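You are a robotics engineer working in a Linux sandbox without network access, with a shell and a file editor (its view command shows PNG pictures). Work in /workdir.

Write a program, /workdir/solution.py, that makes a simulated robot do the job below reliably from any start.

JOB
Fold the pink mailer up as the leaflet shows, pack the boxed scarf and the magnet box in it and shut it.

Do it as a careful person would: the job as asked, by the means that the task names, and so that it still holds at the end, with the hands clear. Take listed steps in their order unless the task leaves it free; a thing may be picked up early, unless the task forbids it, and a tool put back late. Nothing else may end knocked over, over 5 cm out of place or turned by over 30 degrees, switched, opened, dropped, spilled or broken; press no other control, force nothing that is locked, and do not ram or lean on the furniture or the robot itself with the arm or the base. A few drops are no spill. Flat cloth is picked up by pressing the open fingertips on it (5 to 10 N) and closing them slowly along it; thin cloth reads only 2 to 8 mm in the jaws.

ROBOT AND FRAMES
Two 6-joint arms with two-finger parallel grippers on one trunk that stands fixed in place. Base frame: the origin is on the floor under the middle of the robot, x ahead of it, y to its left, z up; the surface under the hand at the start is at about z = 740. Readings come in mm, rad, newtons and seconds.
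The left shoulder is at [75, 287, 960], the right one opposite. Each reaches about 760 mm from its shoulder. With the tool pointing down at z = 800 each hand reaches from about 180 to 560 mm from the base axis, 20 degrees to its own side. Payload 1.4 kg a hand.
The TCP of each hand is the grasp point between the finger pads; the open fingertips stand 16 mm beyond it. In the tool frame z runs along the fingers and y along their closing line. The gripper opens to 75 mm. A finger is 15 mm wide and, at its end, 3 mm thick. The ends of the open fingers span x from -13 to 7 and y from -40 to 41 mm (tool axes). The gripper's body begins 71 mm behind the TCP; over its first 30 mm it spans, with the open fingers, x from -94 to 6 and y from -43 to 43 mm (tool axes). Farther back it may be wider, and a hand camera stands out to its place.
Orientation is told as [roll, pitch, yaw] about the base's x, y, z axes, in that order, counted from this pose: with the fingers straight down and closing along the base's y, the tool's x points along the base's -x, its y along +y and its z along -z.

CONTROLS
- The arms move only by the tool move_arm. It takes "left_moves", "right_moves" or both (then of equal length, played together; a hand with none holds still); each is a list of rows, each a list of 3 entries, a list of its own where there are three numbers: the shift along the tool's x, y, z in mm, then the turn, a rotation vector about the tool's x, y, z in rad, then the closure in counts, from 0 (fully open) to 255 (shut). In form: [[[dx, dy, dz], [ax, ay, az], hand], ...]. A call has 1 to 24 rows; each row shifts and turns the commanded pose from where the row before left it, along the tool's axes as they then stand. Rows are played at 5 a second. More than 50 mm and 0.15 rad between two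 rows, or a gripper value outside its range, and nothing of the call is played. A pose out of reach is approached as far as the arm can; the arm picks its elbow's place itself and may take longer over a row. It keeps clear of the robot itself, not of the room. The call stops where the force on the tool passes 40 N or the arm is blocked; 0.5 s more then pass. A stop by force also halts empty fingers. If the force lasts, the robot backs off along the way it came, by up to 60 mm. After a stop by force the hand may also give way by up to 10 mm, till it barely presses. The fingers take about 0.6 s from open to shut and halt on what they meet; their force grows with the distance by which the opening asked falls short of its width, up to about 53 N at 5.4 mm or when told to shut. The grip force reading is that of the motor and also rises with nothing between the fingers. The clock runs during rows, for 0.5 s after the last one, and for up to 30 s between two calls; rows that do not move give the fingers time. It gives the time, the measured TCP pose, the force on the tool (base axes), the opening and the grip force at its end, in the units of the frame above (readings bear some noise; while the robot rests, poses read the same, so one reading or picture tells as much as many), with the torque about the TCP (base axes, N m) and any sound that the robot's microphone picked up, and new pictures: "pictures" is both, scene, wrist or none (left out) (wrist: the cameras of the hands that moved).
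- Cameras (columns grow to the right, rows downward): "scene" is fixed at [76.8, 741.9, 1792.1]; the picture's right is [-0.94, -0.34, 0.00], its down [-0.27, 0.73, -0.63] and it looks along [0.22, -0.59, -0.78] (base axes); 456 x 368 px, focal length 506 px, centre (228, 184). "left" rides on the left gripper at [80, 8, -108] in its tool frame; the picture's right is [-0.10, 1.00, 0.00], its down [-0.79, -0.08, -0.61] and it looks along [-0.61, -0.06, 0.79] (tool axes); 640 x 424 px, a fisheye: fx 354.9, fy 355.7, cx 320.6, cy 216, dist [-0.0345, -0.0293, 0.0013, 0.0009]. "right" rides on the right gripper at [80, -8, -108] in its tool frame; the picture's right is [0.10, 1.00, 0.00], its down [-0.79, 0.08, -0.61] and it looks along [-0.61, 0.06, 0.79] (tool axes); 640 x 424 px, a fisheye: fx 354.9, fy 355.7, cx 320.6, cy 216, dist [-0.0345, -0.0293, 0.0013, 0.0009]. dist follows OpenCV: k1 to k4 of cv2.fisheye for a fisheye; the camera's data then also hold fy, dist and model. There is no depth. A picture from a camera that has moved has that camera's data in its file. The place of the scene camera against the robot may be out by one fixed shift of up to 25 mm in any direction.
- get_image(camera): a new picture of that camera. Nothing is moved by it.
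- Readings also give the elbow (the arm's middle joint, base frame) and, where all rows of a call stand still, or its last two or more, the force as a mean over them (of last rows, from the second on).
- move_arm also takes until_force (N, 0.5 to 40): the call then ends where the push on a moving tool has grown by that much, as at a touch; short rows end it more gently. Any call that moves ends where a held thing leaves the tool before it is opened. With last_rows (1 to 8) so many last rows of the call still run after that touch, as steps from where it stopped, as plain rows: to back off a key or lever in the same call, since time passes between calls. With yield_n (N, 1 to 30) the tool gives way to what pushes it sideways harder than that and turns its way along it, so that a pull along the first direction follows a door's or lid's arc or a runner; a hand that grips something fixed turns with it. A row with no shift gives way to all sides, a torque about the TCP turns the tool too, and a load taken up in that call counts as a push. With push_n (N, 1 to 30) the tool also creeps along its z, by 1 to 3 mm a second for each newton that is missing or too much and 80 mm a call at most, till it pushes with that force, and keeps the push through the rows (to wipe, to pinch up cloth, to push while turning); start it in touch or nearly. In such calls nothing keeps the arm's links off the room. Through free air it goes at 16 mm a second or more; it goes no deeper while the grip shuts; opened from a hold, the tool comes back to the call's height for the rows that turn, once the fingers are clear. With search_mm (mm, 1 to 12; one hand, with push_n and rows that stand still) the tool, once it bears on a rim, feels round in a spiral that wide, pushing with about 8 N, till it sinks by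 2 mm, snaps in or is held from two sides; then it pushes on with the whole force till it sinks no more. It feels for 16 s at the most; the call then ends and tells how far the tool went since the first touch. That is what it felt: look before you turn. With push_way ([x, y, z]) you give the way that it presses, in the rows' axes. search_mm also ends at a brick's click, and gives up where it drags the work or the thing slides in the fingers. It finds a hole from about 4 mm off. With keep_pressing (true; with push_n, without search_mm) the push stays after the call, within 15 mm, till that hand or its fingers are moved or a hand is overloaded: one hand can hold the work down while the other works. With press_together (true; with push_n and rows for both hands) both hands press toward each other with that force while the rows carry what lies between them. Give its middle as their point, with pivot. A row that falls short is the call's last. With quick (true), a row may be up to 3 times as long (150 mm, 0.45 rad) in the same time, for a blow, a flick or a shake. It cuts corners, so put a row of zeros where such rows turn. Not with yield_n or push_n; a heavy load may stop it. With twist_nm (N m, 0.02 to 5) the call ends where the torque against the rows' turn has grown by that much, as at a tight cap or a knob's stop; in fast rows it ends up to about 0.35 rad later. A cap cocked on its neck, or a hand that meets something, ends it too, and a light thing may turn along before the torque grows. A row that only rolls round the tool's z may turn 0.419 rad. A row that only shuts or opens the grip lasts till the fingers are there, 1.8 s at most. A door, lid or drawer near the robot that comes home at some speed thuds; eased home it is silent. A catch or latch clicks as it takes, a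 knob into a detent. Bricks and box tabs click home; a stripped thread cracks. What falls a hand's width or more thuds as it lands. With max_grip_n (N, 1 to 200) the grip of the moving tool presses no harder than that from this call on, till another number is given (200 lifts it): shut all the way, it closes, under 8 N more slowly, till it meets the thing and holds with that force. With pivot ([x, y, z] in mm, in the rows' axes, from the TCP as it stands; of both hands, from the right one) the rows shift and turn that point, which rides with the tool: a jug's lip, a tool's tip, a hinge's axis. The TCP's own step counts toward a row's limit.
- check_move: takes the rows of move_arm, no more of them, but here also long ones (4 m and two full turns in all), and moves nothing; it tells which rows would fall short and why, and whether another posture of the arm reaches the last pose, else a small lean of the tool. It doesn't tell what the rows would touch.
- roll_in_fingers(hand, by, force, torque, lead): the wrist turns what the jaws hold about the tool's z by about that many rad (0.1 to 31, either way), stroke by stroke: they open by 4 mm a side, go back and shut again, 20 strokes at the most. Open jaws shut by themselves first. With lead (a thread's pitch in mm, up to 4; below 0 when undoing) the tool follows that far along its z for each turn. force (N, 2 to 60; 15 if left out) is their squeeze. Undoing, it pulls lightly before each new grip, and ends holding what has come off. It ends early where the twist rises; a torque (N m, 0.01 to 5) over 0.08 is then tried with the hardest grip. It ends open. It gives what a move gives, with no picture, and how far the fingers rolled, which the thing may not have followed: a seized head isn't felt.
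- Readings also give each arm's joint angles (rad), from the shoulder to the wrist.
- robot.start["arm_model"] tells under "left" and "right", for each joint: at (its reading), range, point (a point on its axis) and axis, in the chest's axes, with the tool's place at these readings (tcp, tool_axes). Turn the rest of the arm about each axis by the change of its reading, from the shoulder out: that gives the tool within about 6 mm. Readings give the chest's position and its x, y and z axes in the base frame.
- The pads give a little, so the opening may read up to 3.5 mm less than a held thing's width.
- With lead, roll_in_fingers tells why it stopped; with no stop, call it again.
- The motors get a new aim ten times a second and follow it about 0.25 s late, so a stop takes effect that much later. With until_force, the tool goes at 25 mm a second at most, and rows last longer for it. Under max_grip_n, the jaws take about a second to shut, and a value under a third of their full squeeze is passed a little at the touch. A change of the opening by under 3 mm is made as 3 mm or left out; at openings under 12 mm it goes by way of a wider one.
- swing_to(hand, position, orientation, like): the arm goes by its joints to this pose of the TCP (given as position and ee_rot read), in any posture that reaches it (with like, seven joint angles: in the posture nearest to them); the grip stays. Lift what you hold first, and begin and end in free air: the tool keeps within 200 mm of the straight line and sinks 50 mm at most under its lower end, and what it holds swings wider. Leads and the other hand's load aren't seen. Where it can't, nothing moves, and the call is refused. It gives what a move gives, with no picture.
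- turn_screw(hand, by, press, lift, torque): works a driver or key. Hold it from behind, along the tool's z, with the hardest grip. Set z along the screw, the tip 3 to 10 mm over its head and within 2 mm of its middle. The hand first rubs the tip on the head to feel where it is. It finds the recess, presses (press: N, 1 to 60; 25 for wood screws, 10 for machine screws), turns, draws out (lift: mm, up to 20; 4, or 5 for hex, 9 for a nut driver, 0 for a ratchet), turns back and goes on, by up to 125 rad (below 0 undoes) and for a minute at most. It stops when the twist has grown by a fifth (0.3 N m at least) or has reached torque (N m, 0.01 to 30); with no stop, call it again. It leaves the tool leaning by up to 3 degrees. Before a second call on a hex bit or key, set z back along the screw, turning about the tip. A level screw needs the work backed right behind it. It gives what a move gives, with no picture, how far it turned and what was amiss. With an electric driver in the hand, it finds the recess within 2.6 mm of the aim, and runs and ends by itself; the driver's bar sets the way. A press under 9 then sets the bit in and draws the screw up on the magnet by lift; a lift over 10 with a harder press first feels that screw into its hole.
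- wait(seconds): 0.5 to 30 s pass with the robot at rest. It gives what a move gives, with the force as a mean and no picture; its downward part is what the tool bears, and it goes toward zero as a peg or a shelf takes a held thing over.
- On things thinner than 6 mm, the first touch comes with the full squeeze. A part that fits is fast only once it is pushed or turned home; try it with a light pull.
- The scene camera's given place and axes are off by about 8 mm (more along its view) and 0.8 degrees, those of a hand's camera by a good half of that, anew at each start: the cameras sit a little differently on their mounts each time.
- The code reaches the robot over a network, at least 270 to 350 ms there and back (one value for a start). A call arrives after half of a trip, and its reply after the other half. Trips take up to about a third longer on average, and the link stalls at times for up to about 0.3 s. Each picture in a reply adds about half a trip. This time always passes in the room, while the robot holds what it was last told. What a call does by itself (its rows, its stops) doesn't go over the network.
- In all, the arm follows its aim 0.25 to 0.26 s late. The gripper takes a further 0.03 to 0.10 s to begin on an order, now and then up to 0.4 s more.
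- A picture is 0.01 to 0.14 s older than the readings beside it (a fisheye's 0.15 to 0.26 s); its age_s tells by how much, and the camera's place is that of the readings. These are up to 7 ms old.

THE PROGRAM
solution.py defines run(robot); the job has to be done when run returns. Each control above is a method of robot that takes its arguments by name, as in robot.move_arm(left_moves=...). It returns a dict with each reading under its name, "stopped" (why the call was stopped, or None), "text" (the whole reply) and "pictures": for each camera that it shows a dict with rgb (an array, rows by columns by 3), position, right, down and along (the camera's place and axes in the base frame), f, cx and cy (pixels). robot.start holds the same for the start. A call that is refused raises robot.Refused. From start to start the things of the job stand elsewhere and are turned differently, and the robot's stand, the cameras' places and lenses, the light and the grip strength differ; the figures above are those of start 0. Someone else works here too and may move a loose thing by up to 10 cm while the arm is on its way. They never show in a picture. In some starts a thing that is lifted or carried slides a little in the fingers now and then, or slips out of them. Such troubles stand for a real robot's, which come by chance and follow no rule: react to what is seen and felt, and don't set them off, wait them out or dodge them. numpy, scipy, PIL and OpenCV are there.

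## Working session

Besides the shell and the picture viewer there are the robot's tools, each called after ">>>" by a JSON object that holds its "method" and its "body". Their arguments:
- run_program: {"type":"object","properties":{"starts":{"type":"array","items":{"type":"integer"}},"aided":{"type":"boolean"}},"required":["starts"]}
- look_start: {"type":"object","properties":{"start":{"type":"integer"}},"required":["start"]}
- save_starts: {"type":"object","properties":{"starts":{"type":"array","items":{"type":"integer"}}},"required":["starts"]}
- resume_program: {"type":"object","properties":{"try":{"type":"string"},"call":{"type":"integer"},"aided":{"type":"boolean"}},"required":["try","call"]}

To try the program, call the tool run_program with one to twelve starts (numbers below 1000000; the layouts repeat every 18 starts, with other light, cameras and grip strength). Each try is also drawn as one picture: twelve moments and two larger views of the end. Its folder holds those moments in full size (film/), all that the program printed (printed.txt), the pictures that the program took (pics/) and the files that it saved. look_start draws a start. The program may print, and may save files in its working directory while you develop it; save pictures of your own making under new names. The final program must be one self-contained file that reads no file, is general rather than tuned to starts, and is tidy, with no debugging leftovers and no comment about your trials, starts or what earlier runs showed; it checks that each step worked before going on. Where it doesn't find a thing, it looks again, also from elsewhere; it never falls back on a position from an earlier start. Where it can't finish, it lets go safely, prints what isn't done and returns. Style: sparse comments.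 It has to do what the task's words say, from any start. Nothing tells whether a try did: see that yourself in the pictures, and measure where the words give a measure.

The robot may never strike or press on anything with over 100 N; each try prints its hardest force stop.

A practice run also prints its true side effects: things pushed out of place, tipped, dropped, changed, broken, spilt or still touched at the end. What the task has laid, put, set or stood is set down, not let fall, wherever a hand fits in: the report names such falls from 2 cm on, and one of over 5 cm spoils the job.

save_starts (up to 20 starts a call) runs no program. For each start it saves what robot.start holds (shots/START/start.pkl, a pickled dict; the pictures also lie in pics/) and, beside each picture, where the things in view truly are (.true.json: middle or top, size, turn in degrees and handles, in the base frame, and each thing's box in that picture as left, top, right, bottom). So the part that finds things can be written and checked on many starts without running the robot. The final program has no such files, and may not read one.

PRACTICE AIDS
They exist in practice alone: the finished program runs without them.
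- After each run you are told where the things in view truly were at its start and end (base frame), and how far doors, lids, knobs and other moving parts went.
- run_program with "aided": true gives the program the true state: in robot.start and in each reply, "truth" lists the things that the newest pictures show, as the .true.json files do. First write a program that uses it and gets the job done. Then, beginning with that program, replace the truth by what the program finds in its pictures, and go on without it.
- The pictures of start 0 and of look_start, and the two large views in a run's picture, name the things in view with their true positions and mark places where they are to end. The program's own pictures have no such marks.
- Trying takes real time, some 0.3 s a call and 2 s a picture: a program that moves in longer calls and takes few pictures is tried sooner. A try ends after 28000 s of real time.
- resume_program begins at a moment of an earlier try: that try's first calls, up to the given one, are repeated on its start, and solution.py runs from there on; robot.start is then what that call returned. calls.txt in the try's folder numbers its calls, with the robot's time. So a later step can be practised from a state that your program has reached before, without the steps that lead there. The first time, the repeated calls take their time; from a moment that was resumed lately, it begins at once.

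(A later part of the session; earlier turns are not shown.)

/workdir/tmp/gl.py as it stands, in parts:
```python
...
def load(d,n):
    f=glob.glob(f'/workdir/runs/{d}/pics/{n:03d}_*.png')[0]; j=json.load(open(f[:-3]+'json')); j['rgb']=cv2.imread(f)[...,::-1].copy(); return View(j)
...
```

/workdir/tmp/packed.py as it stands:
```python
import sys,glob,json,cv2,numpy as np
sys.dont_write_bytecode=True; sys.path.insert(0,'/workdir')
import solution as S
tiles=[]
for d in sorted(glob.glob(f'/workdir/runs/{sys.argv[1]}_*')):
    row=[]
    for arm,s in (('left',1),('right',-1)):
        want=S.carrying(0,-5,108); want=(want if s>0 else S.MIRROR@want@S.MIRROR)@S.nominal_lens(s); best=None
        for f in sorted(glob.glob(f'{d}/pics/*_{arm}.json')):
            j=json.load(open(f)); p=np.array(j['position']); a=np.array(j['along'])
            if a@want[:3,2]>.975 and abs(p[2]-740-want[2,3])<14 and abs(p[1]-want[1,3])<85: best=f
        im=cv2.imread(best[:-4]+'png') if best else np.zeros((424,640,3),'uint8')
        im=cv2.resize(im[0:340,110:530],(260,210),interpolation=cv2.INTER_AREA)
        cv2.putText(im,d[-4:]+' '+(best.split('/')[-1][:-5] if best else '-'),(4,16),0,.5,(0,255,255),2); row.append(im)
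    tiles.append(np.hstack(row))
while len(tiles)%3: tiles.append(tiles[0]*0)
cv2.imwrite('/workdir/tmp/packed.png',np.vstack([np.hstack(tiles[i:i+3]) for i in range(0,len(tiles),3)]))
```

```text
truly, at the start (base frame, mm): pink mailer middle [381.0, -130.0, 741.0], turned -90.0 degrees; boxed scarf middle [431.0, 229.0, 749.0], turned -64.0 degrees; pink mailer inside top [385.0, -130.0, 743.0], turned -90.0 degrees; magnet box middle [430.0, -450.0, 748.0], turned -90.0 degrees; pink mailer left front ear middle [298.0, -21.0, 741.0], turned to -0.0 degrees (shut 90.0, open 0.0); pink mailer left wall top middle [381.0, 23.0, 741.0], turned to 0.0 degrees (shut 90.0, open 0.0); pink mailer left inner wall middle [381.0, 56.0, 741.0], turned to 0.0 degrees (shut 90.0, open 0.0); pink mailer left outer wall middle [381.0, -11.0, 741.0], turned to -0.0 degrees (shut 90.0, open 0.0); pink mailer right front ear middle [298.0, -239.0, 741.0], turned to -0.0 degrees (shut 90.0, open 0.0); pink mailer front wall middle [297.0, -130.0, 741.0], turned to 0.0 degrees (shut 90.0, open 0.0); pink mailer right wall top middle [381.0, -283.0, 741.0], turned to 0.0 degrees (shut 90.0, open 0.0); pink mailer right outer wall middle [381.0, -249.0, 741.0], turned to -0.0 degrees (shut 90.0, open 0.0); pink mailer right inner wall middle [381.0, -316.0, 741.0], turned to 0.0 degrees (shut 90.0, open 0.0); pink mailer left back ear middle [464.0, -21.0, 741.0], turned to 0.0 degrees (shut 90.0, open 0.0); pink mailer right back ear middle [464.0, -239.0, 741.0], turned to 0.0 degrees (shut 90.0, open 0.0); pink mailer back wall middle [466.0, -130.0, 741.0], turned to -0.0 degrees (shut 90.0, open 0.0)
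truly, at the end (base frame, mm): pink mailer middle [299.0, -348.0, 741.0], turned -103.0 degrees; boxed scarf middle [431.0, 229.0, 749.0], turned -64.0 degrees; pink mailer inside top [303.0, -349.0, 743.0], turned -103.0 degrees; magnet box middle [489.0, -417.0, 748.0], turned -92.0 degrees; pink mailer right inner wall middle [267.0, -480.0, 797.0], turned to 88.7 degrees (shut 90.0, open 0.0); pink mailer right front ear middle [201.0, -433.0, 765.0], turned to 32.0 degrees (shut 90.0, open 0.0); pink mailer right wall top middle [265.0, -491.0, 769.0], turned to 3.6 degrees (shut 90.0, open 0.0); pink mailer right outer wall middle [272.0, -461.0, 754.0], turned to 24.8 degrees (shut 90.0, open 0.0); pink mailer right back ear middle [339.0, -448.0, 778.0], turned to 84.1 degrees (shut 90.0, open 0.0); pink mailer front wall middle [219.0, -329.0, 754.0], turned to 23.8 degrees (shut 90.0, open 0.0); pink mailer left inner wall middle [342.0, -168.0, 755.0], turned to 0.7 degrees (shut 90.0, open 0.0); pink mailer right lid wing middle [415.0, -478.0, 811.0], turned to 1.2 degrees (shut 90.0, open 0.0); pink mailer back wall middle [375.0, -366.0, 760.0], turned to 37.7 degrees (shut 90.0, open 0.0); pink mailer left wall top middle [334.0, -200.0, 750.0], turned to 0.9 degrees (shut 90.0, open 0.0); pink mailer lid middle [439.0, -382.0, 811.0], turned to -0.1 degrees (shut 90.0, open 0.0); pink mailer left front ear middle [250.0, -229.0, 765.0], turned to 34.1 degrees (shut 90.0, open 0.0)
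truly, parts that move: pink mailer left front ear turns from 90 (shut) to 0 (open) degrees: -0 at the start, -34.9 to 153 on the way, 34.1 at the end; pink mailer left wall top turns from 90 (shut) to 0 (open) degrees: 0 at the start, -0.4 to 6 on the way, 0.9 at the end; pink mailer left inner wall turns from 90 (shut) to 0 (open) degrees: 0 at the start, 0 to 6.8 on the way, 0.7 at the end; pink mailer left outer wall turns from 90 (shut) to 0 (open) degrees: -0 at the start, -7.8 to 51.6 on the way, 7.6 at the end; pink mailer right front ear turns from 90 (shut) to 0 (open) degrees: -0 at the start, -45 to 169.8 on the way, 32 at the end; pink mailer front wall turns from 90 (shut) to 0 (open) degrees: 0 at the start, 0 to 151.2 on the way, 23.8 at the end; pink mailer right wall top turns from 90 (shut) to 0 (open) degrees: 0 at the start, -25 to 50 on the way, 3.6 at the end; pink mailer right outer wall turns from 90 (shut) to 0 (open) degrees: -0 at the start, -1.1 to 122.6 on the way, 24.8 at the end
Trying to roll up one side: the mailer is not to be seen
Trying to roll up one side: a side wall did not latch
Trying to roll up one side: the mailer is not to be seen
Not done: roll up one side; roll up the other side; pack the boxed scarf; pack the magnet box; fold the wings and the tuck flap; shut the lid

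start 1034: the program ran to its end; ended at 1433 s after 692 calls; force stops 0; side effects: none; picture: runs/050_start1034/film.png
truly, at the start (base frame, mm): pink mailer middle [331.0, -80.0, 741.0], turned -90.0 degrees; boxed scarf middle [367.0, 272.0, 749.0], turned -107.0 degrees; pink mailer inside top [335.0, -80.0, 743.0], turned -90.0 degrees; magnet box middle [370.0, -406.0, 748.0], turned -70.0 degrees; pink mailer left front ear middle [248.0, 29.0, 741.0], turned to -0.0 degrees (shut 90.0, open 0.0); pink mailer right inner wall middle [331.0, -266.0, 741.0], turned to 0.0 degrees (shut 90.0, open 0.0); pink mailer right wall top middle [331.0, -233.0, 741.0], turned to 0.0 degrees (shut 90.0, open 0.0); pink mailer left outer wall middle [331.0, 39.0, 741.0], turned to -0.0 degrees (shut 90.0, open 0.0); pink mailer right outer wall middle [331.0, -199.0, 741.0], turned to -0.0 degrees (shut 90.0, open 0.0); pink mailer left wall top middle [331.0, 73.0, 741.0], turned to 0.0 degrees (shut 90.0, open 0.0); pink mailer left inner wall middle [331.0, 106.0, 741.0], turned to 0.0 degrees (shut 90.0, open 0.0); pink mailer right front ear middle [248.0, -189.0, 741.0], turned to -0.0 degrees (shut 90.0, open 0.0); pink mailer right back ear middle [414.0, -189.0, 741.0], turned to 0.0 degrees (shut 90.0, open 0.0); pink mailer front wall middle [247.0, -80.0, 741.0], turned to 0.0 degrees (shut 90.0, open 0.0); pink mailer left back ear middle [414.0, 29.0, 741.0], turned to 0.0 degrees (shut 90.0, open 0.0); pink mailer back wall middle [416.0, -80.0, 741.0], turned to -0.0 degrees (shut 90.0, open 0.0)
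truly, at the end (base frame, mm): pink mailer middle [399.0, -9.0, 741.0], turned -90.0 degrees; boxed scarf middle [403.0, -12.0, 752.0], turned -89.0 degrees; pink mailer inside top [403.0, -9.0, 743.0], turned -90.0 degrees; magnet box middle [407.0, -12.0, 769.0], turned -85.0 degrees; pink mailer left wall top middle [399.0, 76.0, 802.0], turned to 94.2 degrees (shut 90.0, open 0.0); pink mailer right wall top middle [399.0, -94.0, 803.0], turned to 88.3 degrees (shut 90.0, open 0.0); pink mailer left outer wall middle [399.0, 80.0, 772.0], turned to 89.6 degrees (shut 90.0, open 0.0); pink mailer right outer wall middle [399.0, -97.0, 772.0], turned to 89.5 degrees (shut 90.0, open 0.0); pink mailer left inner wall middle [399.0, 73.0, 772.0], turned to 86.2 degrees (shut 90.0, open 0.0); pink mailer left lid wing middle [400.0, 66.0, 778.0], turned to 94.8 degrees (shut 90.0, open 0.0); pink mailer right inner wall middle [399.0, -90.0, 773.0], turned to 91.0 degrees (shut 90.0, open 0.0); pink mailer right lid wing middle [400.0, -83.0, 778.0], turned to 96.2 degrees (shut 90.0, open 0.0); pink mailer lid middle [399.0, -9.0, 800.0], turned to 91.4 degrees (shut 90.0, open 0.0); pink mailer front wall middle [345.0, -9.0, 772.0], turned to 89.4 degrees (shut 90.0, open 0.0); pink mailer tuck flap middle [348.0, -9.0, 771.0], turned to 88.2 degrees (shut 90.0, open 0.0); pink mailer back wall middle [452.0, -9.0, 772.0], turned to 91.0 degrees (shut 90.0, open 0.0)
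truly, parts that move: pink mailer left front ear turns from 90 (shut) to 0 (open) degrees: -0 at the start, -33.5 to 152.7 on the way, 89.5 at the end; pink mailer right inner wall turns from 90 (shut) to 0 (open) degrees: 0 at the start, -1.6 to 111 on the way, 91 at the end; pink mailer right wall top turns from 90 (shut) to 0 (open) degrees: 0 at the start, 0 to 99 on the way, 88.3 at the end; pink mailer left outer wall turns from 90 (shut) to 0 (open) degrees: -0 at the start, -2.4 to 90.5 on the way, 89.6 at the end; pink mailer right outer wall turns from 90 (shut) to 0 (open) degrees: -0 at the start, -0 to 90.4 on the way, 89.5 at the end; pink mailer left wall top turns from 90 (shut) to 0 (open) degrees: 0 at the start, -0.1 to 116.1 on the way, 94.2 at the end; pink mailer left inner wall turns from 90 (shut) to 0 (open) degrees: 0 at the start, -1.2 to 105.6 on the way, 86.2 at the end; pink mailer right front ear turns from 90 (shut) to 0 (open) degrees: -0 at the start, -41.9 to 159.8 on the way, 89.5 at the end
Trying to roll up the other side: the ears would not stay folded in
The mailer is folded, packed and shut.

start 1036: the program ran to its end; ended at 1178 s after 579 calls; force stops 1, the hardest at 40 N; side effects: none; picture: runs/050_start1036/film.png
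truly, at the start (base frame, mm): pink mailer middle [431.0, -130.0, 741.0], turned -90.0 degrees; boxed scarf middle [496.0, 217.0, 749.0], turned -116.0 degrees; pink mailer inside top [435.0, -130.0, 743.0], turned -90.0 degrees; magnet box middle [499.0, -457.0, 748.0], turned -87.0 degrees; pink mailer left front ear middle [348.0, -21.0, 741.0], turned to -0.0 degrees (shut 90.0, open 0.0); pink mailer left inner wall middle [431.0, 56.0, 741.0], turned to 0.0 degrees (shut 90.0, open 0.0); pink mailer left wall top middle [431.0, 23.0, 741.0], turned to 0.0 degrees (shut 90.0, open 0.0); pink mailer left outer wall middle [431.0, -11.0, 741.0], turned to -0.0 degrees (shut 90.0, open 0.0); pink mailer front wall middle [347.0, -130.0, 741.0], turned to 0.0 degrees (shut 90.0, open 0.0); pink mailer left back ear middle [514.0, -21.0, 741.0], turned to 0.0 degrees (shut 90.0, open 0.0); pink mailer right front ear middle [348.0, -239.0, 741.0], turned to -0.0 degrees (shut 90.0, open 0.0); pink mailer back wall middle [516.0, -130.0, 741.0], turned to -0.0 degrees (shut 90.0, open 0.0); pink mailer right inner wall middle [431.0, -316.0, 741.0], turned to 0.0 degrees (shut 90.0, open 0.0); pink mailer right wall top middle [431.0, -283.0, 741.0], turned to 0.0 degrees (shut 90.0, open 0.0); pink mailer right outer wall middle [431.0, -249.0, 741.0], turned to -0.0 degrees (shut 90.0, open 0.0); pink mailer left lid wing middle [599.0, -30.0, 741.0], turned to 0.0 degrees (shut 90.0, open 0.0)
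truly, at the end (base frame, mm): pink mailer middle [396.0, -10.0, 741.0], turned -91.0 degrees; boxed scarf middle [399.0, -9.0, 752.0], turned -92.0 degrees; pink mailer inside top [400.0, -10.0, 743.0], turned -91.0 degrees; magnet box middle [397.0, -10.0, 769.0], turned -91.0 degrees; pink mailer left wall top middle [398.0, 76.0, 802.0], turned to 93.1 degrees (shut 90.0, open 0.0); pink mailer right wall top middle [394.0, -95.0, 803.0], turned to 82.6 degrees (shut 90.0, open 0.0); pink mailer left outer wall middle [398.0, 79.0, 772.0], turned to 89.6 degrees (shut 90.0, open 0.0); pink mailer right outer wall middle [394.0, -98.0, 772.0], turned to 89.6 degrees (shut 90.0, open 0.0); pink mailer left inner wall middle [398.0, 72.0, 772.0], turned to 86.2 degrees (shut 90.0, open 0.0); pink mailer right inner wall middle [394.0, -91.0, 773.0], turned to 96.7 degrees (shut 90.0, open 0.0); pink mailer left lid wing middle [399.0, 66.0, 778.0], turned to 94.3 degrees (shut 90.0, open 0.0); pink mailer right lid wing middle [395.0, -85.0, 778.0], turned to 93.9 degrees (shut 90.0, open 0.0); pink mailer lid middle [397.0, -10.0, 800.0], turned to 91.4 degrees (shut 90.0, open 0.0); pink mailer front wall middle [342.0, -8.0, 772.0], turned to 89.3 degrees (shut 90.0, open 0.0); pink mailer tuck flap middle [345.0, -8.0, 771.0], turned to 88.2 degrees (shut 90.0, open 0.0); pink mailer back wall middle [450.0, -11.0, 772.0], turned to 91.0 degrees (shut 90.0, open 0.0)
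truly, parts that move: pink mailer left front ear turns from 90 (shut) to 0 (open) degrees: -0 at the start, -34 to 153.7 on the way, 89.5 at the end; pink mailer left inner wall turns from 90 (shut) to 0 (open) degrees: 0 at the start, -0.9 to 110.7 on the way, 86.2 at the end; pink mailer left wall top turns from 90 (shut) to 0 (open) degrees: 0 at the start, -0.1 to 99 on the way, 93.1 at the end; pink mailer left outer wall turns from 90 (shut) to 0 (open) degrees: -0 at the start, -0 to 90.5 on the way, 89.6 at the end; pink mailer front wall turns from 90 (shut) to 0 (open) degrees: 0 at the start, 0 to 150.4 on the way, 89.3 at the end; pink mailer left back ear turns from 90 (shut) to 0 (open) degrees: 0 at the start, -28.2 to 161.4 on the way, 89.6 at the end; pink mailer right front ear turns from 90 (shut) to 0 (open) degrees: -0 at the start, -42.7 to 159.6 on the way, 89.5 at the end; pink mailer back wall turns from 90 (shut) to 0 (open) degrees: -0 at the start, -0 to 148.5 on the way, 91 at the end
The mailer is folded, packed and shut.

start 1040: the program ran to its end; ended at 1214 s after 592 calls; force stops 2, the hardest at 40 N; side effects: none; picture: runs/050_start1040/film.png
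truly, at the start (base frame, mm): pink mailer middle [481.0, -30.0, 741.0], turned -90.0 degrees; boxed scarf middle [527.0, 293.0, 749.0], turned -91.0 degrees; pink mailer inside top [485.0, -30.0, 743.0], turned -90.0 degrees; magnet box middle [529.0, -356.0, 748.0], turned -80.0 degrees; pink mailer right front ear middle [398.0, -139.0, 741.0], turned to -0.0 degrees (shut 90.0, open 0.0); pink mailer front wall middle [397.0, -30.0, 741.0], turned to 0.0 degrees (shut 90.0, open 0.0); pink mailer right outer wall middle [481.0, -149.0, 741.0], turned to -0.0 degrees (shut 90.0, open 0.0); pink mailer right wall top middle [481.0, -183.0, 741.0], turned to 0.0 degrees (shut 90.0, open 0.0); pink mailer right inner wall middle [481.0, -216.0, 741.0], turned to 0.0 degrees (shut 90.0, open 0.0); pink mailer left front ear middle [398.0, 79.0, 741.0], turned to -0.0 degrees (shut 90.0, open 0.0); pink mailer right back ear middle [564.0, -138.0, 741.0], turned to 0.0 degrees (shut 90.0, open 0.0); pink mailer back wall middle [566.0, -30.0, 741.0], turned to -0.0 degrees (shut 90.0, open 0.0); pink mailer left outer wall middle [481.0, 89.0, 741.0], turned to -0.0 degrees (shut 90.0, open 0.0); pink mailer left wall top middle [481.0, 123.0, 741.0], turned to 0.0 degrees (shut 90.0, open 0.0); pink mailer left back ear middle [564.0, 79.0, 741.0], turned to 0.0 degrees (shut 90.0, open 0.0); pink mailer left inner wall middle [481.0, 156.0, 741.0], turned to 0.0 degrees (shut 90.0, open 0.0)
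truly, at the end (base frame, mm): pink mailer middle [399.0, -10.0, 741.0], turned -92.0 degrees; boxed scarf middle [405.0, -9.0, 752.0], turned -92.0 degrees; pink mailer inside top [403.0, -10.0, 743.0], turned -92.0 degrees; magnet box middle [401.0, -14.0, 769.0], turned -92.0 degrees; pink mailer left wall top middle [402.0, 75.0, 803.0], turned to 87.3 degrees (shut 90.0, open 0.0); pink mailer right wall top middle [397.0, -95.0, 803.0], turned to 85.3 degrees (shut 90.0, open 0.0); pink mailer left outer wall middle [402.0, 78.0, 772.0], turned to 89.6 degrees (shut 90.0, open 0.0); pink mailer right outer wall middle [397.0, -99.0, 772.0], turned to 89.6 degrees (shut 90.0, open 0.0); pink mailer left inner wall middle [402.0, 71.0, 773.0], turned to 92.0 degrees (shut 90.0, open 0.0); pink mailer right inner wall middle [397.0, -92.0, 773.0], turned to 94.0 degrees (shut 90.0, open 0.0); pink mailer left lid wing middle [403.0, 66.0, 778.0], turned to 92.0 degrees (shut 90.0, open 0.0); pink mailer right lid wing middle [398.0, -85.0, 778.0], turned to 95.5 degrees (shut 90.0, open 0.0); pink mailer lid middle [400.0, -10.0, 800.0], turned to 91.4 degrees (shut 90.0, open 0.0); pink mailer front wall middle [345.0, -9.0, 772.0], turned to 89.3 degrees (shut 90.0, open 0.0); pink mailer tuck flap middle [348.0, -9.0, 771.0], turned to 88.2 degrees (shut 90.0, open 0.0); pink mailer back wall middle [453.0, -12.0, 772.0], turned to 91.0 degrees (shut 90.0, open 0.0)
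truly, parts that move: pink mailer right front ear turns from 90 (shut) to 0 (open) degrees: -0 at the start, -41.1 to 163.7 on the way, 89.5 at the end; pink mailer front wall turns from 90 (shut) to 0 (open) degrees: 0 at the start, -0.2 to 150 on the way, 89.3 at the end; pink mailer right outer wall turns from 90 (shut) to 0 (open) degrees: -0 at the start, -0 to 90.5 on the way, 89.6 at the end; pink mailer right wall top turns from 90 (shut) to 0 (open) degrees: 0 at the start, -0.1 to 98.9 on the way, 85.3 at the end; pink mailer right inner wall turns from 90 (shut) to 0 (open) degrees: 0 at the start, -0.8 to 109.8 on the way, 94 at the end; pink mailer left front ear turns from 90 (shut) to 0 (open) degrees: -0 at the start, -32.2 to 162.1 on the way, 89.6 at the end; pink mailer right back ear turns from 90 (shut) to 0 (open) degrees: 0 at the start, -20.7 to 157 on the way, 89.5 at the end; pink mailer back wall turns from 90 (shut) to 0 (open) degrees: -0 at the start, -0 to 149.1 on the way, 91 at the end
The mailer is folded, packed and shut.
```

```bash
cd /workdir; timeout 100 python tmp/packed.py 050; cat runs/050_start1033/printed.txt; ls runs/050_start1033 | head; ls runs/050_start1033/pics | wc -l; cat tmp/cs.py; wc -l runs/050_start1033/calls.txt
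```

```text
Trying to roll up one side: the mailer is not to be seen
Trying to roll up one side: a side wall did not latch
Trying to roll up one side: the mailer is not to be seen
Not done: roll up one side; roll up the other side; pack the boxed scarf; pack the magnet box; fold the wings and the tuck flap; shut the lid
calls.txt
film
film.png
pics
printed.txt
solution.py
282
import sys,glob,cv2,numpy as np,os
d,a,b=sys.argv[1],int(sys.argv[2]),int(sys.argv[3]); W=int(os.environ.get('C',6)); w=1560//W
fs=[f for f in sorted(glob.glob(f'/workdir/runs/{d}/pics/*.png')) if a<=int(os.path.basename(f).split('_')[0])<=b]
T=[]
for f in fs:
    im=cv2.resize(cv2.imread(f),(w,w*2//3),interpolation=cv2.INTER_AREA); cv2.putText(im,os.path.basename(f)[:-4],(4,16),0,.5,(0,255,255),2); T.append(im)
while len(T)%W: T.append(T[0]*0)
cv2.imwrite('/workdir/tmp/cs.png',np.vstack([np.hstack(T[i:i+W]) for i in range(0,len(T),W)])); print(len(fs))
755 runs/050_start1033/calls.txt
```

View /workdir/runs/050_start1033/film.png

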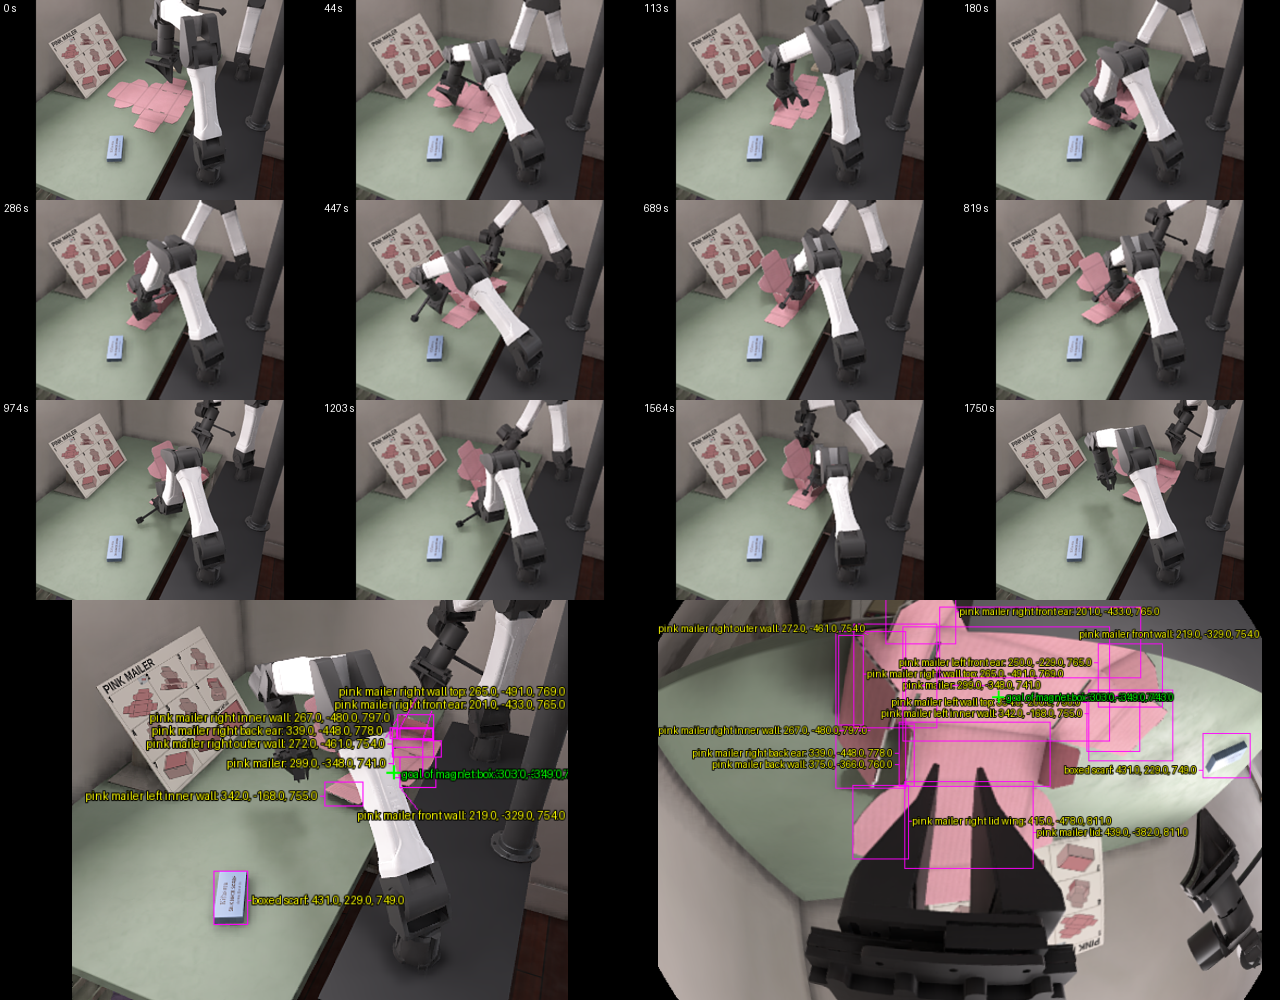

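View /workdir/tmp/packed.png

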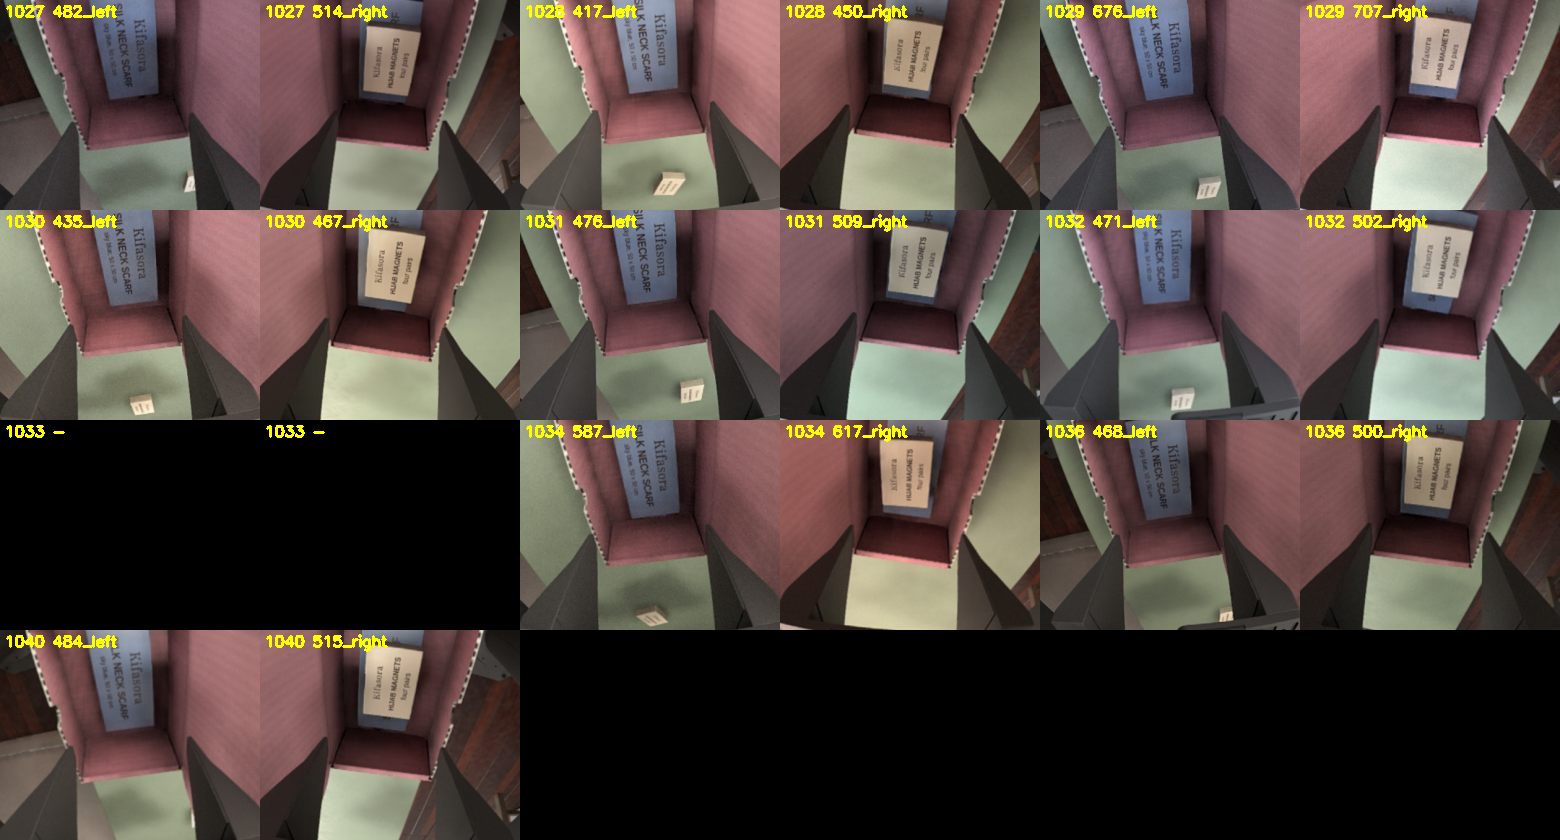

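```bash
cd /workdir; grep -n -i -E "stop|force" runs/050_start1033/calls.txt | cut -c1-220 | head -20; sed -n 1,3p runs/050_start1033/calls.txt | cut -c1-200; ls runs/050_start1033/pics/*.png | xargs -n1 basename | tr '\n' ' '; timeout 60 python tmp/cs.py 050_start1033 150 420
```

```text
1 0.2 s get_image
2 0.8 s get_image
3 1.3 s get_image
000_left.png 000_right.png 000_scene.png 001_scene.png 002_left.png 003_right.png 005_left.png 007_right.png 009_left.png 010_right.png 011_left.png 012_right.png 017_right.png 025_left.png 035_left.png 040_left.png 068_left.png 073_left.png 077_right.png 089_left.png 090_right.png 093_right.png 100_left.png 110_left.png 114_left.png 130_left.png 137_left.png 148_left.png 156_right.png 163_left.png 165_left.png 169_left.png 178_left.png 180_left.png 185_left.png 190_left.png 192_left.png 196_left.png 206_left.png 213_left.png 220_left.png 222_left.png 226_left.png 236_left.png 243_left.png 246_right.png 256_left.png 257_right.png 260_left.png 263_right.png 273_left.png 274_right.png 277_left.png 283_right.png 288_right.png 291_right.png 294_right.png 302_right.png 308_right.png 315_right.png 317_right.png 321_right.png 330_right.png 335_right.png 342_right.png 348_right.png 350_right.png 360_right.png 362_right.png 366_right.png 375_right.png 392_right.png 396_right.png 398_right.png 399_scene.png 400_left.png 401_right.png 403_right.png 413_left.png 416_right.png 420_left.png 426_right.png 432_right.png 439_right.png 458_right.png 478_right.png 489_right.png 493_right.png 494_scene.png 495_left.png 496_right.png 498_right.png 504_right.png 506_right.png 513_right.png 515_right.png 524_right.png 528_right.png 535_right.png 541_right.png 550_right.png 559_right.png 565_right.png 571_right.png 583_right.png 592_right.png 598_right.png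 605_right.png 614_right.png 634_left.png 637_right.png 641_left.png 647_right.png 653_right.png 659_right.png 669_right.png 686_right.png 696_right.png 702_right.png 709_right.png 718_right.png 728_right.png 734_right.png 741_right.png 750_right.png 760_right.png 766_right.png 773_right.png 782_right.png 792_right.png 794_right.png 795_scene.png 796_left.png 797_right.png 799_right.png 804_right.png 806_right.png 807_scene.png 808_left.png 809_right.png 811_right.png 53
```

View /workdir/tmp/cs.png

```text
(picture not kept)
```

```bash
cd /workdir; sed -n 236,420p solution.py
```

```text
    """1 where the picture is white all round."""
    return cv2.erode(np.uint8(rgb.min(-1) > 246), np.ones((11, 11)))


class Sight:
    """Fits the camera's place and the crease angles to the mailer's edges in one picture."""

    def __init__(self, view):
        self.view = view
        rgb = cv2.GaussianBlur(view.rgb.astype('float32'), (0, 0), .7)
        dark = (rgb.max(-1) < 80) & (rgb[..., 0] - rgb[..., 1] < 16)
        dark = cv2.morphologyEx(dark.astype('uint8'), cv2.MORPH_OPEN, np.ones((7, 7)))
        blind = cv2.dilate(dark, np.ones((7, 7))) | glare(rgb)
        blind[:3], blind[-3:], blind[:, :3], blind[:, -3:] = 1, 1, 1, 1
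        r, g, b = np.moveaxis(rgb, -1, 0)
        pinkness = (r - g + np.minimum(b - g, 0)) * np.maximum(1, 320 / (r + g + 30))
        burnt = cv2.dilate(np.uint8(view.rgb.min(-1) > 249), np.ones((3, 3)))
        self.layers = np.dstack([pinkness, g, 1 - blind, np.maximum(pinkness, 10 * burnt)]).astype('float32')

    def outline(self, camera, angles):
        """The rim samples that should show as edges, their places and what lies behind them."""
        F = np.array(list(fold(dict(zip(CREASES, angles))).values()))
        eye, R = camera[:3, 3], F[OWNER, :3, :3]
        height = np.einsum('ki,ki->k', F[:, :3, 2], eye - F[:, :3, 3]) - CARD / 2
        local = np.c_[RIM[:, 1:3], CARD * (height[OWNER] > 0)]
        P = np.einsum('nij,nj->ni', R, local) + F[OWNER, :3, 3]
        out = np.einsum('nij,nj->ni', R[:, :, :2], RIM[:, 3:5])
        along = np.cross(out, R[:, :, 2])
        ray = P - eye
        far = np.linalg.norm(ray, axis=1)
        side = np.cross(along, ray)
        side *= (np.sign((side * out).sum(1)) / np.linalg.norm(side, axis=1))[:, None]
        keep = (ACROSS < 0) | (height[OWNER] * height[ACROSS] < 0)
        keep &= (abs(height[OWNER]) > .1 * far) & (ray @ camera[:3, 2] > .3 * far)
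        i = np.flatnonzero(keep)
        inner = crossings(eye, P[i] - .8 * out[i], F)
        inner[OWNER[i], np.arange(len(i))] = np.nan
        i = i[~(inner < 1).any(0)]
        beyond = crossings(eye, P[i] + 2.5 * side[i], F)
        clear = ~(beyond < -3).any(0)
        bare = np.isnan(beyond).all(0) | (ACROSS[i] == -2)
        faced = (ACROSS[i] == -1) & ((ray[i] * out[i]).sum(1) < -.35 * far[i])
        i, bare, faced = i[clear], bare[clear], faced[clear]
        return i, local[i], along[i], side[i], bare | faced

    def place(self, camera, angles, i, local):
        F = np.array(list(fold(dict(zip(CREASES, angles))).values()))
        P = np.einsum('nij,nj->ni', F[OWNER[i], :3, :3], local) + F[OWNER[i], :3, 3]
        return F, P, self.view.project(apply(inv(camera), P))

    def match(self, camera, angles, reach):
        i, local, along, side, pink = self.outline(camera, angles)
        _, P, at = self.place(camera, angles, i, local)
        t, s = (self.view.project(apply(inv(camera), P + d)) - at for d in (along, side))
        n = np.c_[-t[:, 1], t[:, 0]] / (np.linalg.norm(t, axis=1)[:, None] + 1e-9)
        n *= np.sign((n * s).sum(1))[:, None]
        steps = np.arange(-reach - 1, reach + 1.01, .5)
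        g = strip(self.layers, at, n, steps)
        drop = g[:, :-4] - g[:, 4:]
        edge = np.where(pink[:, None], drop[..., 0] / 14 + drop[..., 1].clip(0) / 50, np.hypot(drop[..., 0], drop[..., 1]) / 9)
        edge *= (g[:, 2:-2, 2] > .9) & (g[:, :-4, 3] > 5)
        k = np.clip((np.sqrt(np.maximum(edge, 0)) * (1 - .4 * (steps[2:-2] / reach) ** 2)).argmax(1), 1, edge.shape[1] - 2)
        lo, mid, hi = (edge[np.arange(len(i)), k + d] for d in (-1, 0, 1))
        off = steps[2:-2][k] + .5 * np.clip((hi - lo) / (2 * (2 * mid - hi - lo) + 1e-6), -.5, .5)
        shown = g[:, len(steps) // 2, 2] > .9
        return i, local, n, at + n * off[:, None], off, (mid > 1) * np.where(pink, 1, .5), shown * np.where(pink, 1, .5)

    def fit(self, camera, angles, loose, spread, reaches, guess=None):
        """loose: how far the camera may be out (mm); spread: how far each angle may be from its guess (degrees)."""
        first, guess = camera, angles if guess is None else guess
        sigma = np.r_[[loose * .004] * 3, [loose] * 3, spread]
        for reach in reaches:
            i, local, n, found, _, weight, _ = self.match(camera, angles, reach)
            for _ in range(3):
                F, P, at = self.place(camera, angles, i, local)
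                r = ((at - found) * n).sum(1)
                grad = np.stack([((self.view.project(apply(inv(camera), P + d)) - at) * n).sum(1)
                                 for d in np.eye(3) * .1], 1) * 10
                axes = np.array([F[k + 1, :3, :3] @ [*PANELS[c][2], 0] for k, c in enumerate(CREASES)])
                hinges = np.array([apply(F[k + 1], [*PANELS[c][1], CARD / 2]) for k, c in enumerate(CREASES)])
                bend = np.cross(P, grad) @ axes.T - grad @ np.cross(axes, hinges).T
                J = np.c_[-np.cross(P - camera[:3, 3], grad), -grad, np.radians(bend) * MOVES[OWNER[i]]]
                w = weight / (1 + (r / (reach / 5)) ** 2) / (reach / 2) ** 2
                error = np.r_[rv(camera[:3, :3] @ first[:3, :3].T), camera[:3, 3] - first[:3, 3], angles - guess]
                H = J.T @ (J * w[:, None]) + np.diag(sigma ** -2)
                x = np.linalg.solve(H, -J.T @ (r * w) - error / sigma ** 2)
                camera, angles = frame(rm(x[:3]) @ camera[:3, :3], camera[:3, 3] + x[3:6]), angles + x[6:]
        i, _, _, _, off, weight, shown = self.match(camera, angles, 3)
        hits = weight * (abs(off) < 1.3)
        return dict(camera=camera, angles=angles, doubt=np.sqrt(np.diag(np.linalg.inv(H)))[6:],
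                    hits=np.bincount(OWNER[i], hits, len(NAMES)), shown=np.bincount(OWNER[i], shown, len(NAMES)))

    def score(self, camera, angles, near=2.5):
        *_, off, weight, shown = self.match(camera, angles, 5)
        return 1.6 * weight @ (1 - (off / near) ** 2 / 2).clip(0) - .6 * shown.sum()

    def read(self, camera, guess, loose, spread):
        """Fit the mailer, trying each uncertain crease over its whole range."""
        fit = self.fit(camera, guess, loose, spread.clip(0, 8), (30, 20, 12, 8, 5))
        camera, angles = fit['camera'], np.where(fit['angles'] > MOST, guess, fit['angles'])
        for k in np.flatnonzero(spread > 5):
            trials = np.tile(angles, (1 + round(spread[k] * 1.6), 1))
            trials[1:, k] = (guess[k] + spread[k] * np.linspace(-2.4, 2.4, len(trials) - 1)).clip(None, MOST[k])
            angles = max(trials, key=lambda a: self.score(camera, a) - ((a[k] - guess[k]) / spread[k]) ** 2)
        fit = self.fit(camera, angles, loose, spread, (8, 5, 3, 3), guess)
        return {**fit, 'score': self.score(fit['camera'], fit['angles'], 1.5)}


def nominal_lens(s):
    along = unit([-.6088, -.0596 * s, .7911])
    right = unit([-.0975 * s, .9952, 0])
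    right = unit(right - along * (right @ along))
    return frame(np.c_[right, np.cross(along, right), along], [80, 7.8 * s + 1, -107.5])


def finger_outline(opening):
    corners = vec((9.1, 21.6, -58), (9.1, 21.4, -52), (9.1, 6, -15.2), (9.1, 1.44, 10.75), (9.1, -.9, 10.75),
                  (-2.9, -.9, 10.75), (-32.8, .15, -25))
    rows = []
    for s in (1, -1):
        V = (corners + [0, opening / 2, 0]) * [1, s, 1]
        for a, b, n in zip(V, V[1:], (3, 14, 10, 1, 4, 14) if opening > 30 else (3, 14, 10, 1)):
            rows += [np.r_[a + (b - a) * (k + 1) / (n + 1), unit(b - a) * s] for k in range(n)]
    return np.array(rows)


def find_lens(s, shots):
    """The camera's place on the gripper, from the fingers' outline in (picture, opening) pairs."""
    base = nominal_lens(s)

    def lens(x):
        return frame(rm(x[:3] * .002) @ base[:3, :3], base[:3, 3] + x[3:])

    def shown(view, rows, x):
        at = view.project(apply(inv(lens(x)), rows[:, :3]))
        t = view.project(apply(inv(lens(x)), rows[:, :3] + rows[:, 3:])) - at
        n = np.c_[-t[:, 1], t[:, 0]] / np.linalg.norm(t, axis=1)[:, None]
        return at + n * .55, n

    def misfit(x, matches):
        return np.concatenate([((shown(view, rows, x)[0] - found) * n).sum(1) * good
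                               for view, rows, found, n, good in matches] + [x * .25])

    x = np.zeros(6)
    for reach in (26, 14, 8, 5, 3):
        matches, steps = [], np.arange(-reach, reach + .01, .25)
        for view, opening in shots:
            rows = finger_outline(opening)
            at, n = shown(view, rows, x)
            g = strip(cv2.GaussianBlur(view.rgb.astype('float32'), (0, 0), .7), at, n, steps)
            rise = g[:, 6:] - g[:, :-6]
            edge = np.linalg.norm(rise, axis=-1) * (rise.sum(-1) > 0)
            matches.append((view, rows, at + n * steps[3:-3][edge.argmax(1)][:, None], n, edge.max(1) > 20))
        x = least_squares(misfit, x, loss='soft_l1', f_scale=reach / 8, args=(matches,)).x
    return lens(x)


def hull_mask(view, lens, solids):
    """1 where these convex solids, each given by its corners in the tool's frame, show in the hand's camera."""
    mask = np.zeros(view.rgb.shape[:2], 'uint8')
    for V in solids:
        at = view.project(apply(inv(lens), (V[:, None] + V).reshape(-1, 3) / 2))
        cv2.fillConvexPoly(mask, cv2.convexHull(at.round().astype('int32')), 1)
    return cv2.dilate(mask, np.ones((5, 5)))


def gripper_mask(view, lens, opening):
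    finger = vec((9.5, -1, 13), (9.5, 2, 13), (-4, -1, 13), (-4, 2, 13), (9.5, -1, -20), (9.5, 7, -20), (-38, -1, -20),
                 (-38, 7, -20), (9.5, -1, -58), (9.5, 22, -52), (-97, -1, -50), (-97, 22, -50))
    body = vec(*[(x, y, z) for x in (-95, 8) for y in (-47, 47) for z in (-62, -85)])
    fingers = [(half + [0, opening / 2, 0]) * [1, s, 1] for s in (1, -1) for half in (finger[:8], finger[4:])]
    return hull_mask(view, lens, [body, *fingers])


def is_pink(rgb):
    r, g, b = np.moveaxis(np.asarray(rgb, 'float32'), -1, 0)
    reddish = (r - g > np.minimum(.12 * g + 3, 11 + (255 - r) / 2)) & (r > 70) & (r + 3 > b)
    return reddish & ((r * b > 1.1 * g * g) | (b >= g - (r - 240).clip(0)))


def spot(view, camera, hidden, size, around, reach):
    """The place of a box's top face within reach of a point at its height, and how well each of its edges shows."""
    layers = np.dstack([cv2.GaussianBlur(view.rgb.astype('float32'), (0, 0), .8), 1 - hidden]).astype('float32')
    to_camera, pitch = inv(camera), 2.0
```

```bash
cd /workdir; cmp solution.py runs/050_start1033/solution.py && echo same; grep -n -E "open\(|imwrite|np\.save|pickle|truth|^import|^from|print\(" solution.py; grep -n "#" solution.py | cut -c1-150; C=4 timeout 60 python tmp/cs.py 050_start1033 348 403; timeout 20 python - <<'EOF'
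import json,glob
for n in ['163_left','178_left','190_left','206_left','236_left','283_right','308_right','348_right']:
    d=json.load(open(f'runs/050_start1033/pics/{n}.json')); print(n,[round(v) for v in d['position']],[round(v,2) for v in d['right']])
EOF
```

```text
same
2:import math
3:import re
5:import cv2
6:import numpy as np
7:from scipy.optimize import least_squares
8:from scipy.spatial.transform import Rotation as Rot
1718:    def reopen(self, arm):
1739:                    self.reopen(arm)
1778:                print(f'Trying to {name}: {trouble}')
1782:                print(f'Bringing the hands clear: {trouble}')
1791:            print('Not done: ' + '; '.join(list(steps)[k:]))
1793:    print('The mailer is folded, packed and shut.')
121:# The mailer's die line in its own frame: origin under the middle of the floor panel, x toward the lid.
893:# ear angle, then the tool's ahead, inward and camera bearing
896:# the inner fingertip's x, y and z, the tool's ahead and inward lean and the opening
905:# angles of the lid and its tuck flap, the near finger's distance from their crease and the far one's from the lid
13
163_left [345, 140, 951] [0.28, 0.84, -0.47]
178_left [334, 130, 958] [0.25, 0.83, -0.5]
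190_left [336, 131, 956] [0.25, 0.82, -0.52]
206_left [349, 127, 952] [0.27, 0.83, -0.49]
236_left [373, 134, 955] [0.31, 0.82, -0.49]
283_right [319, -398, 955] [-0.2, 0.85, 0.48]
308_right [321, -395, 956] [-0.19, 0.84, 0.51]
348_right [331, -402, 949] [-0.2, 0.85, 0.48]
```

View /workdir/tmp/cs.png

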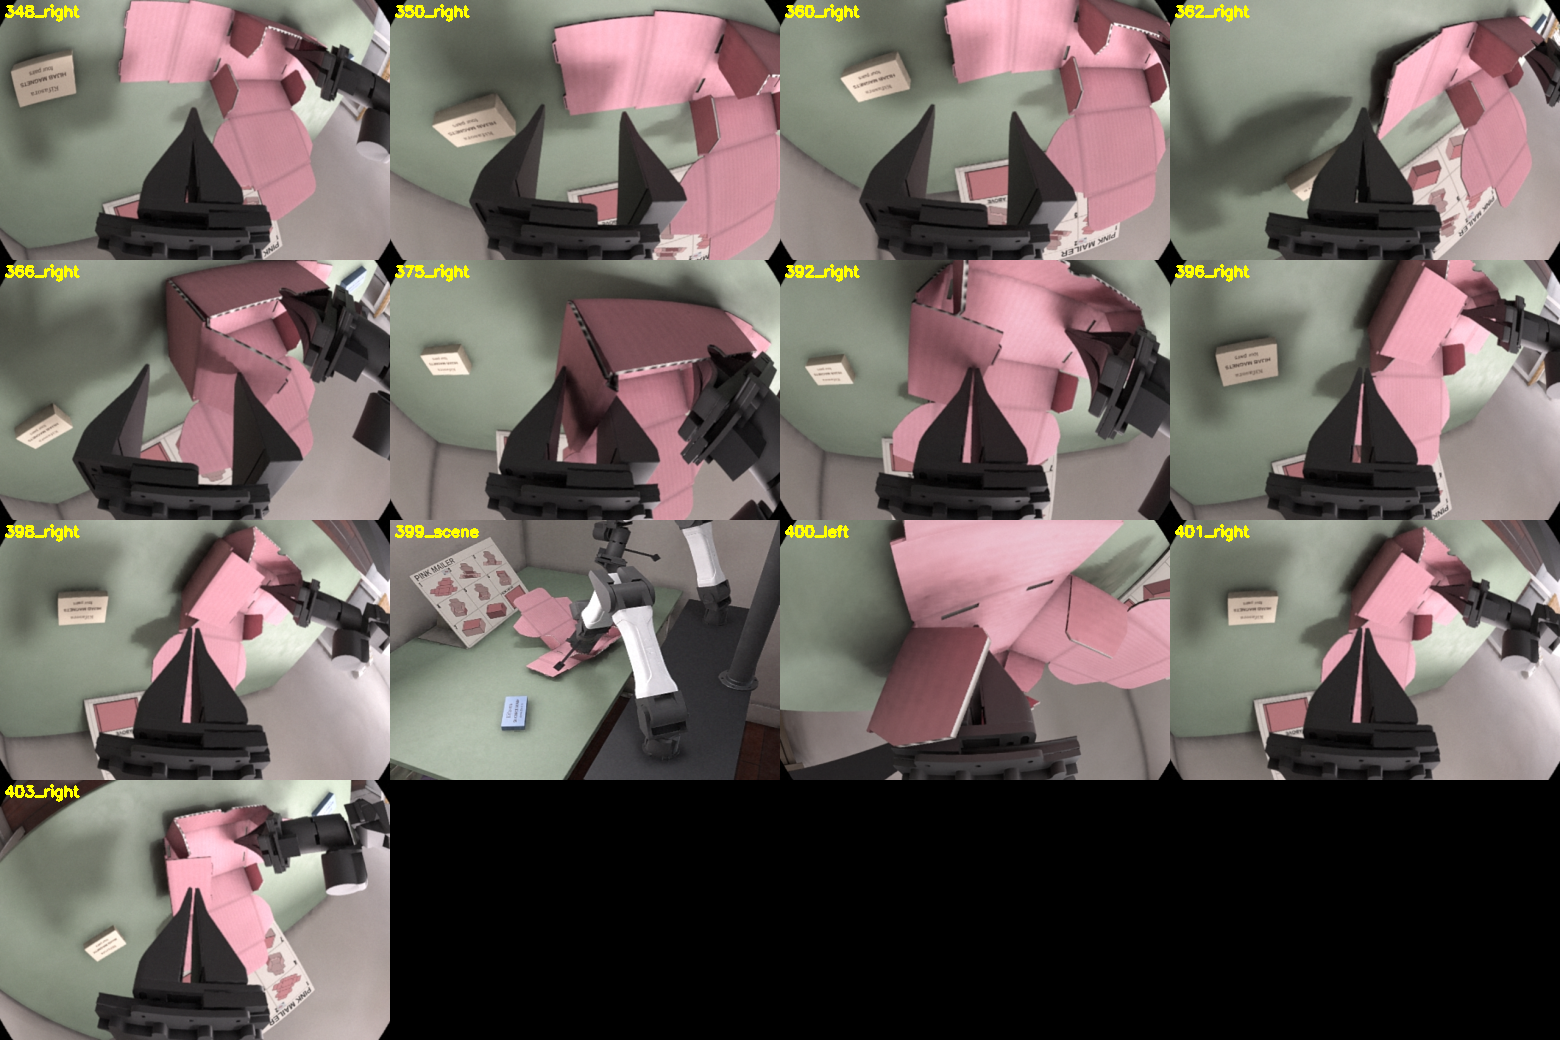

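View /workdir/runs/050_start1029/film.png

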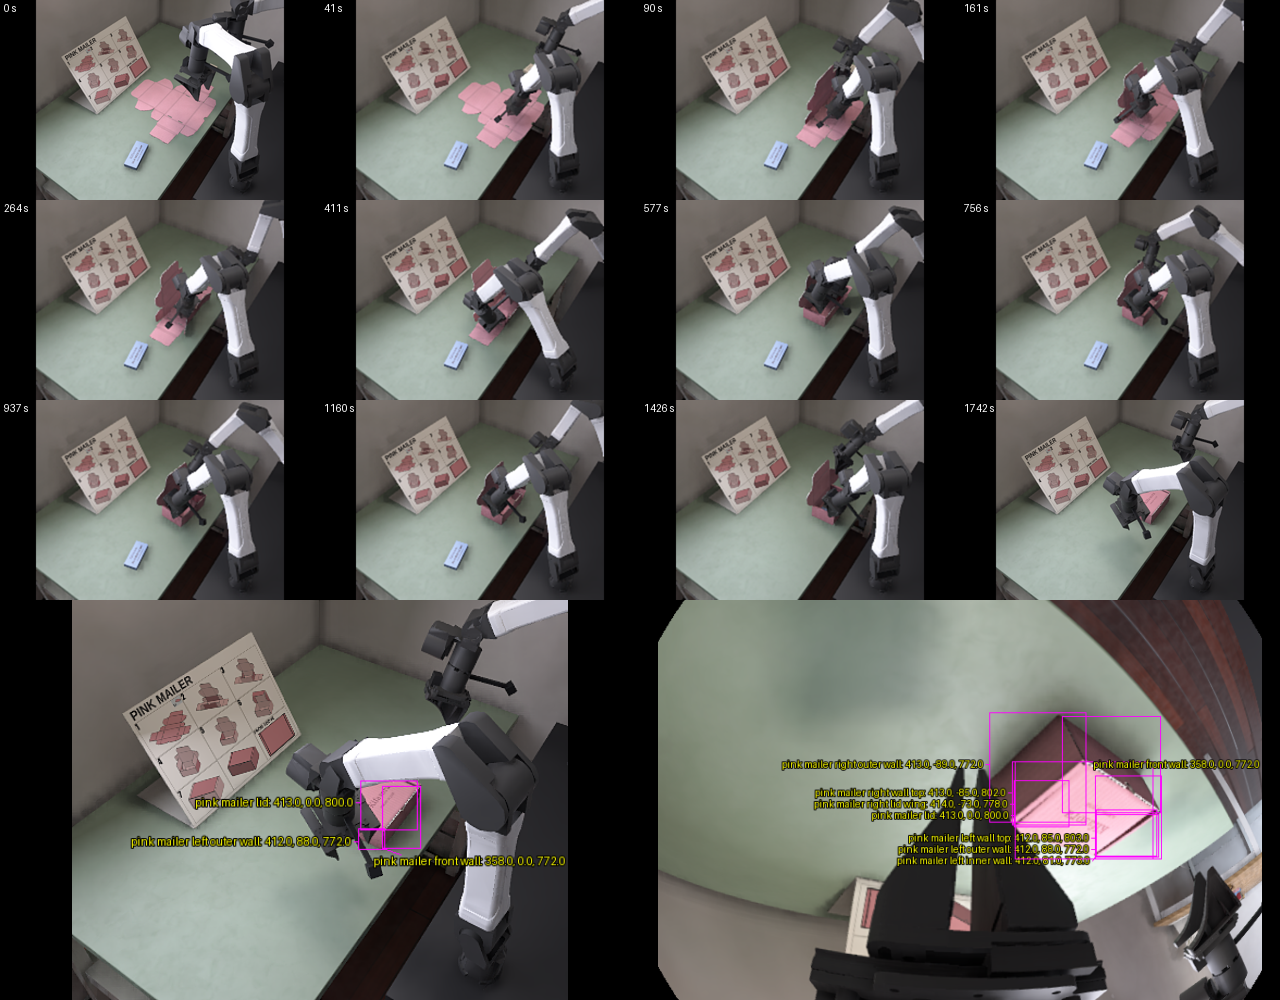

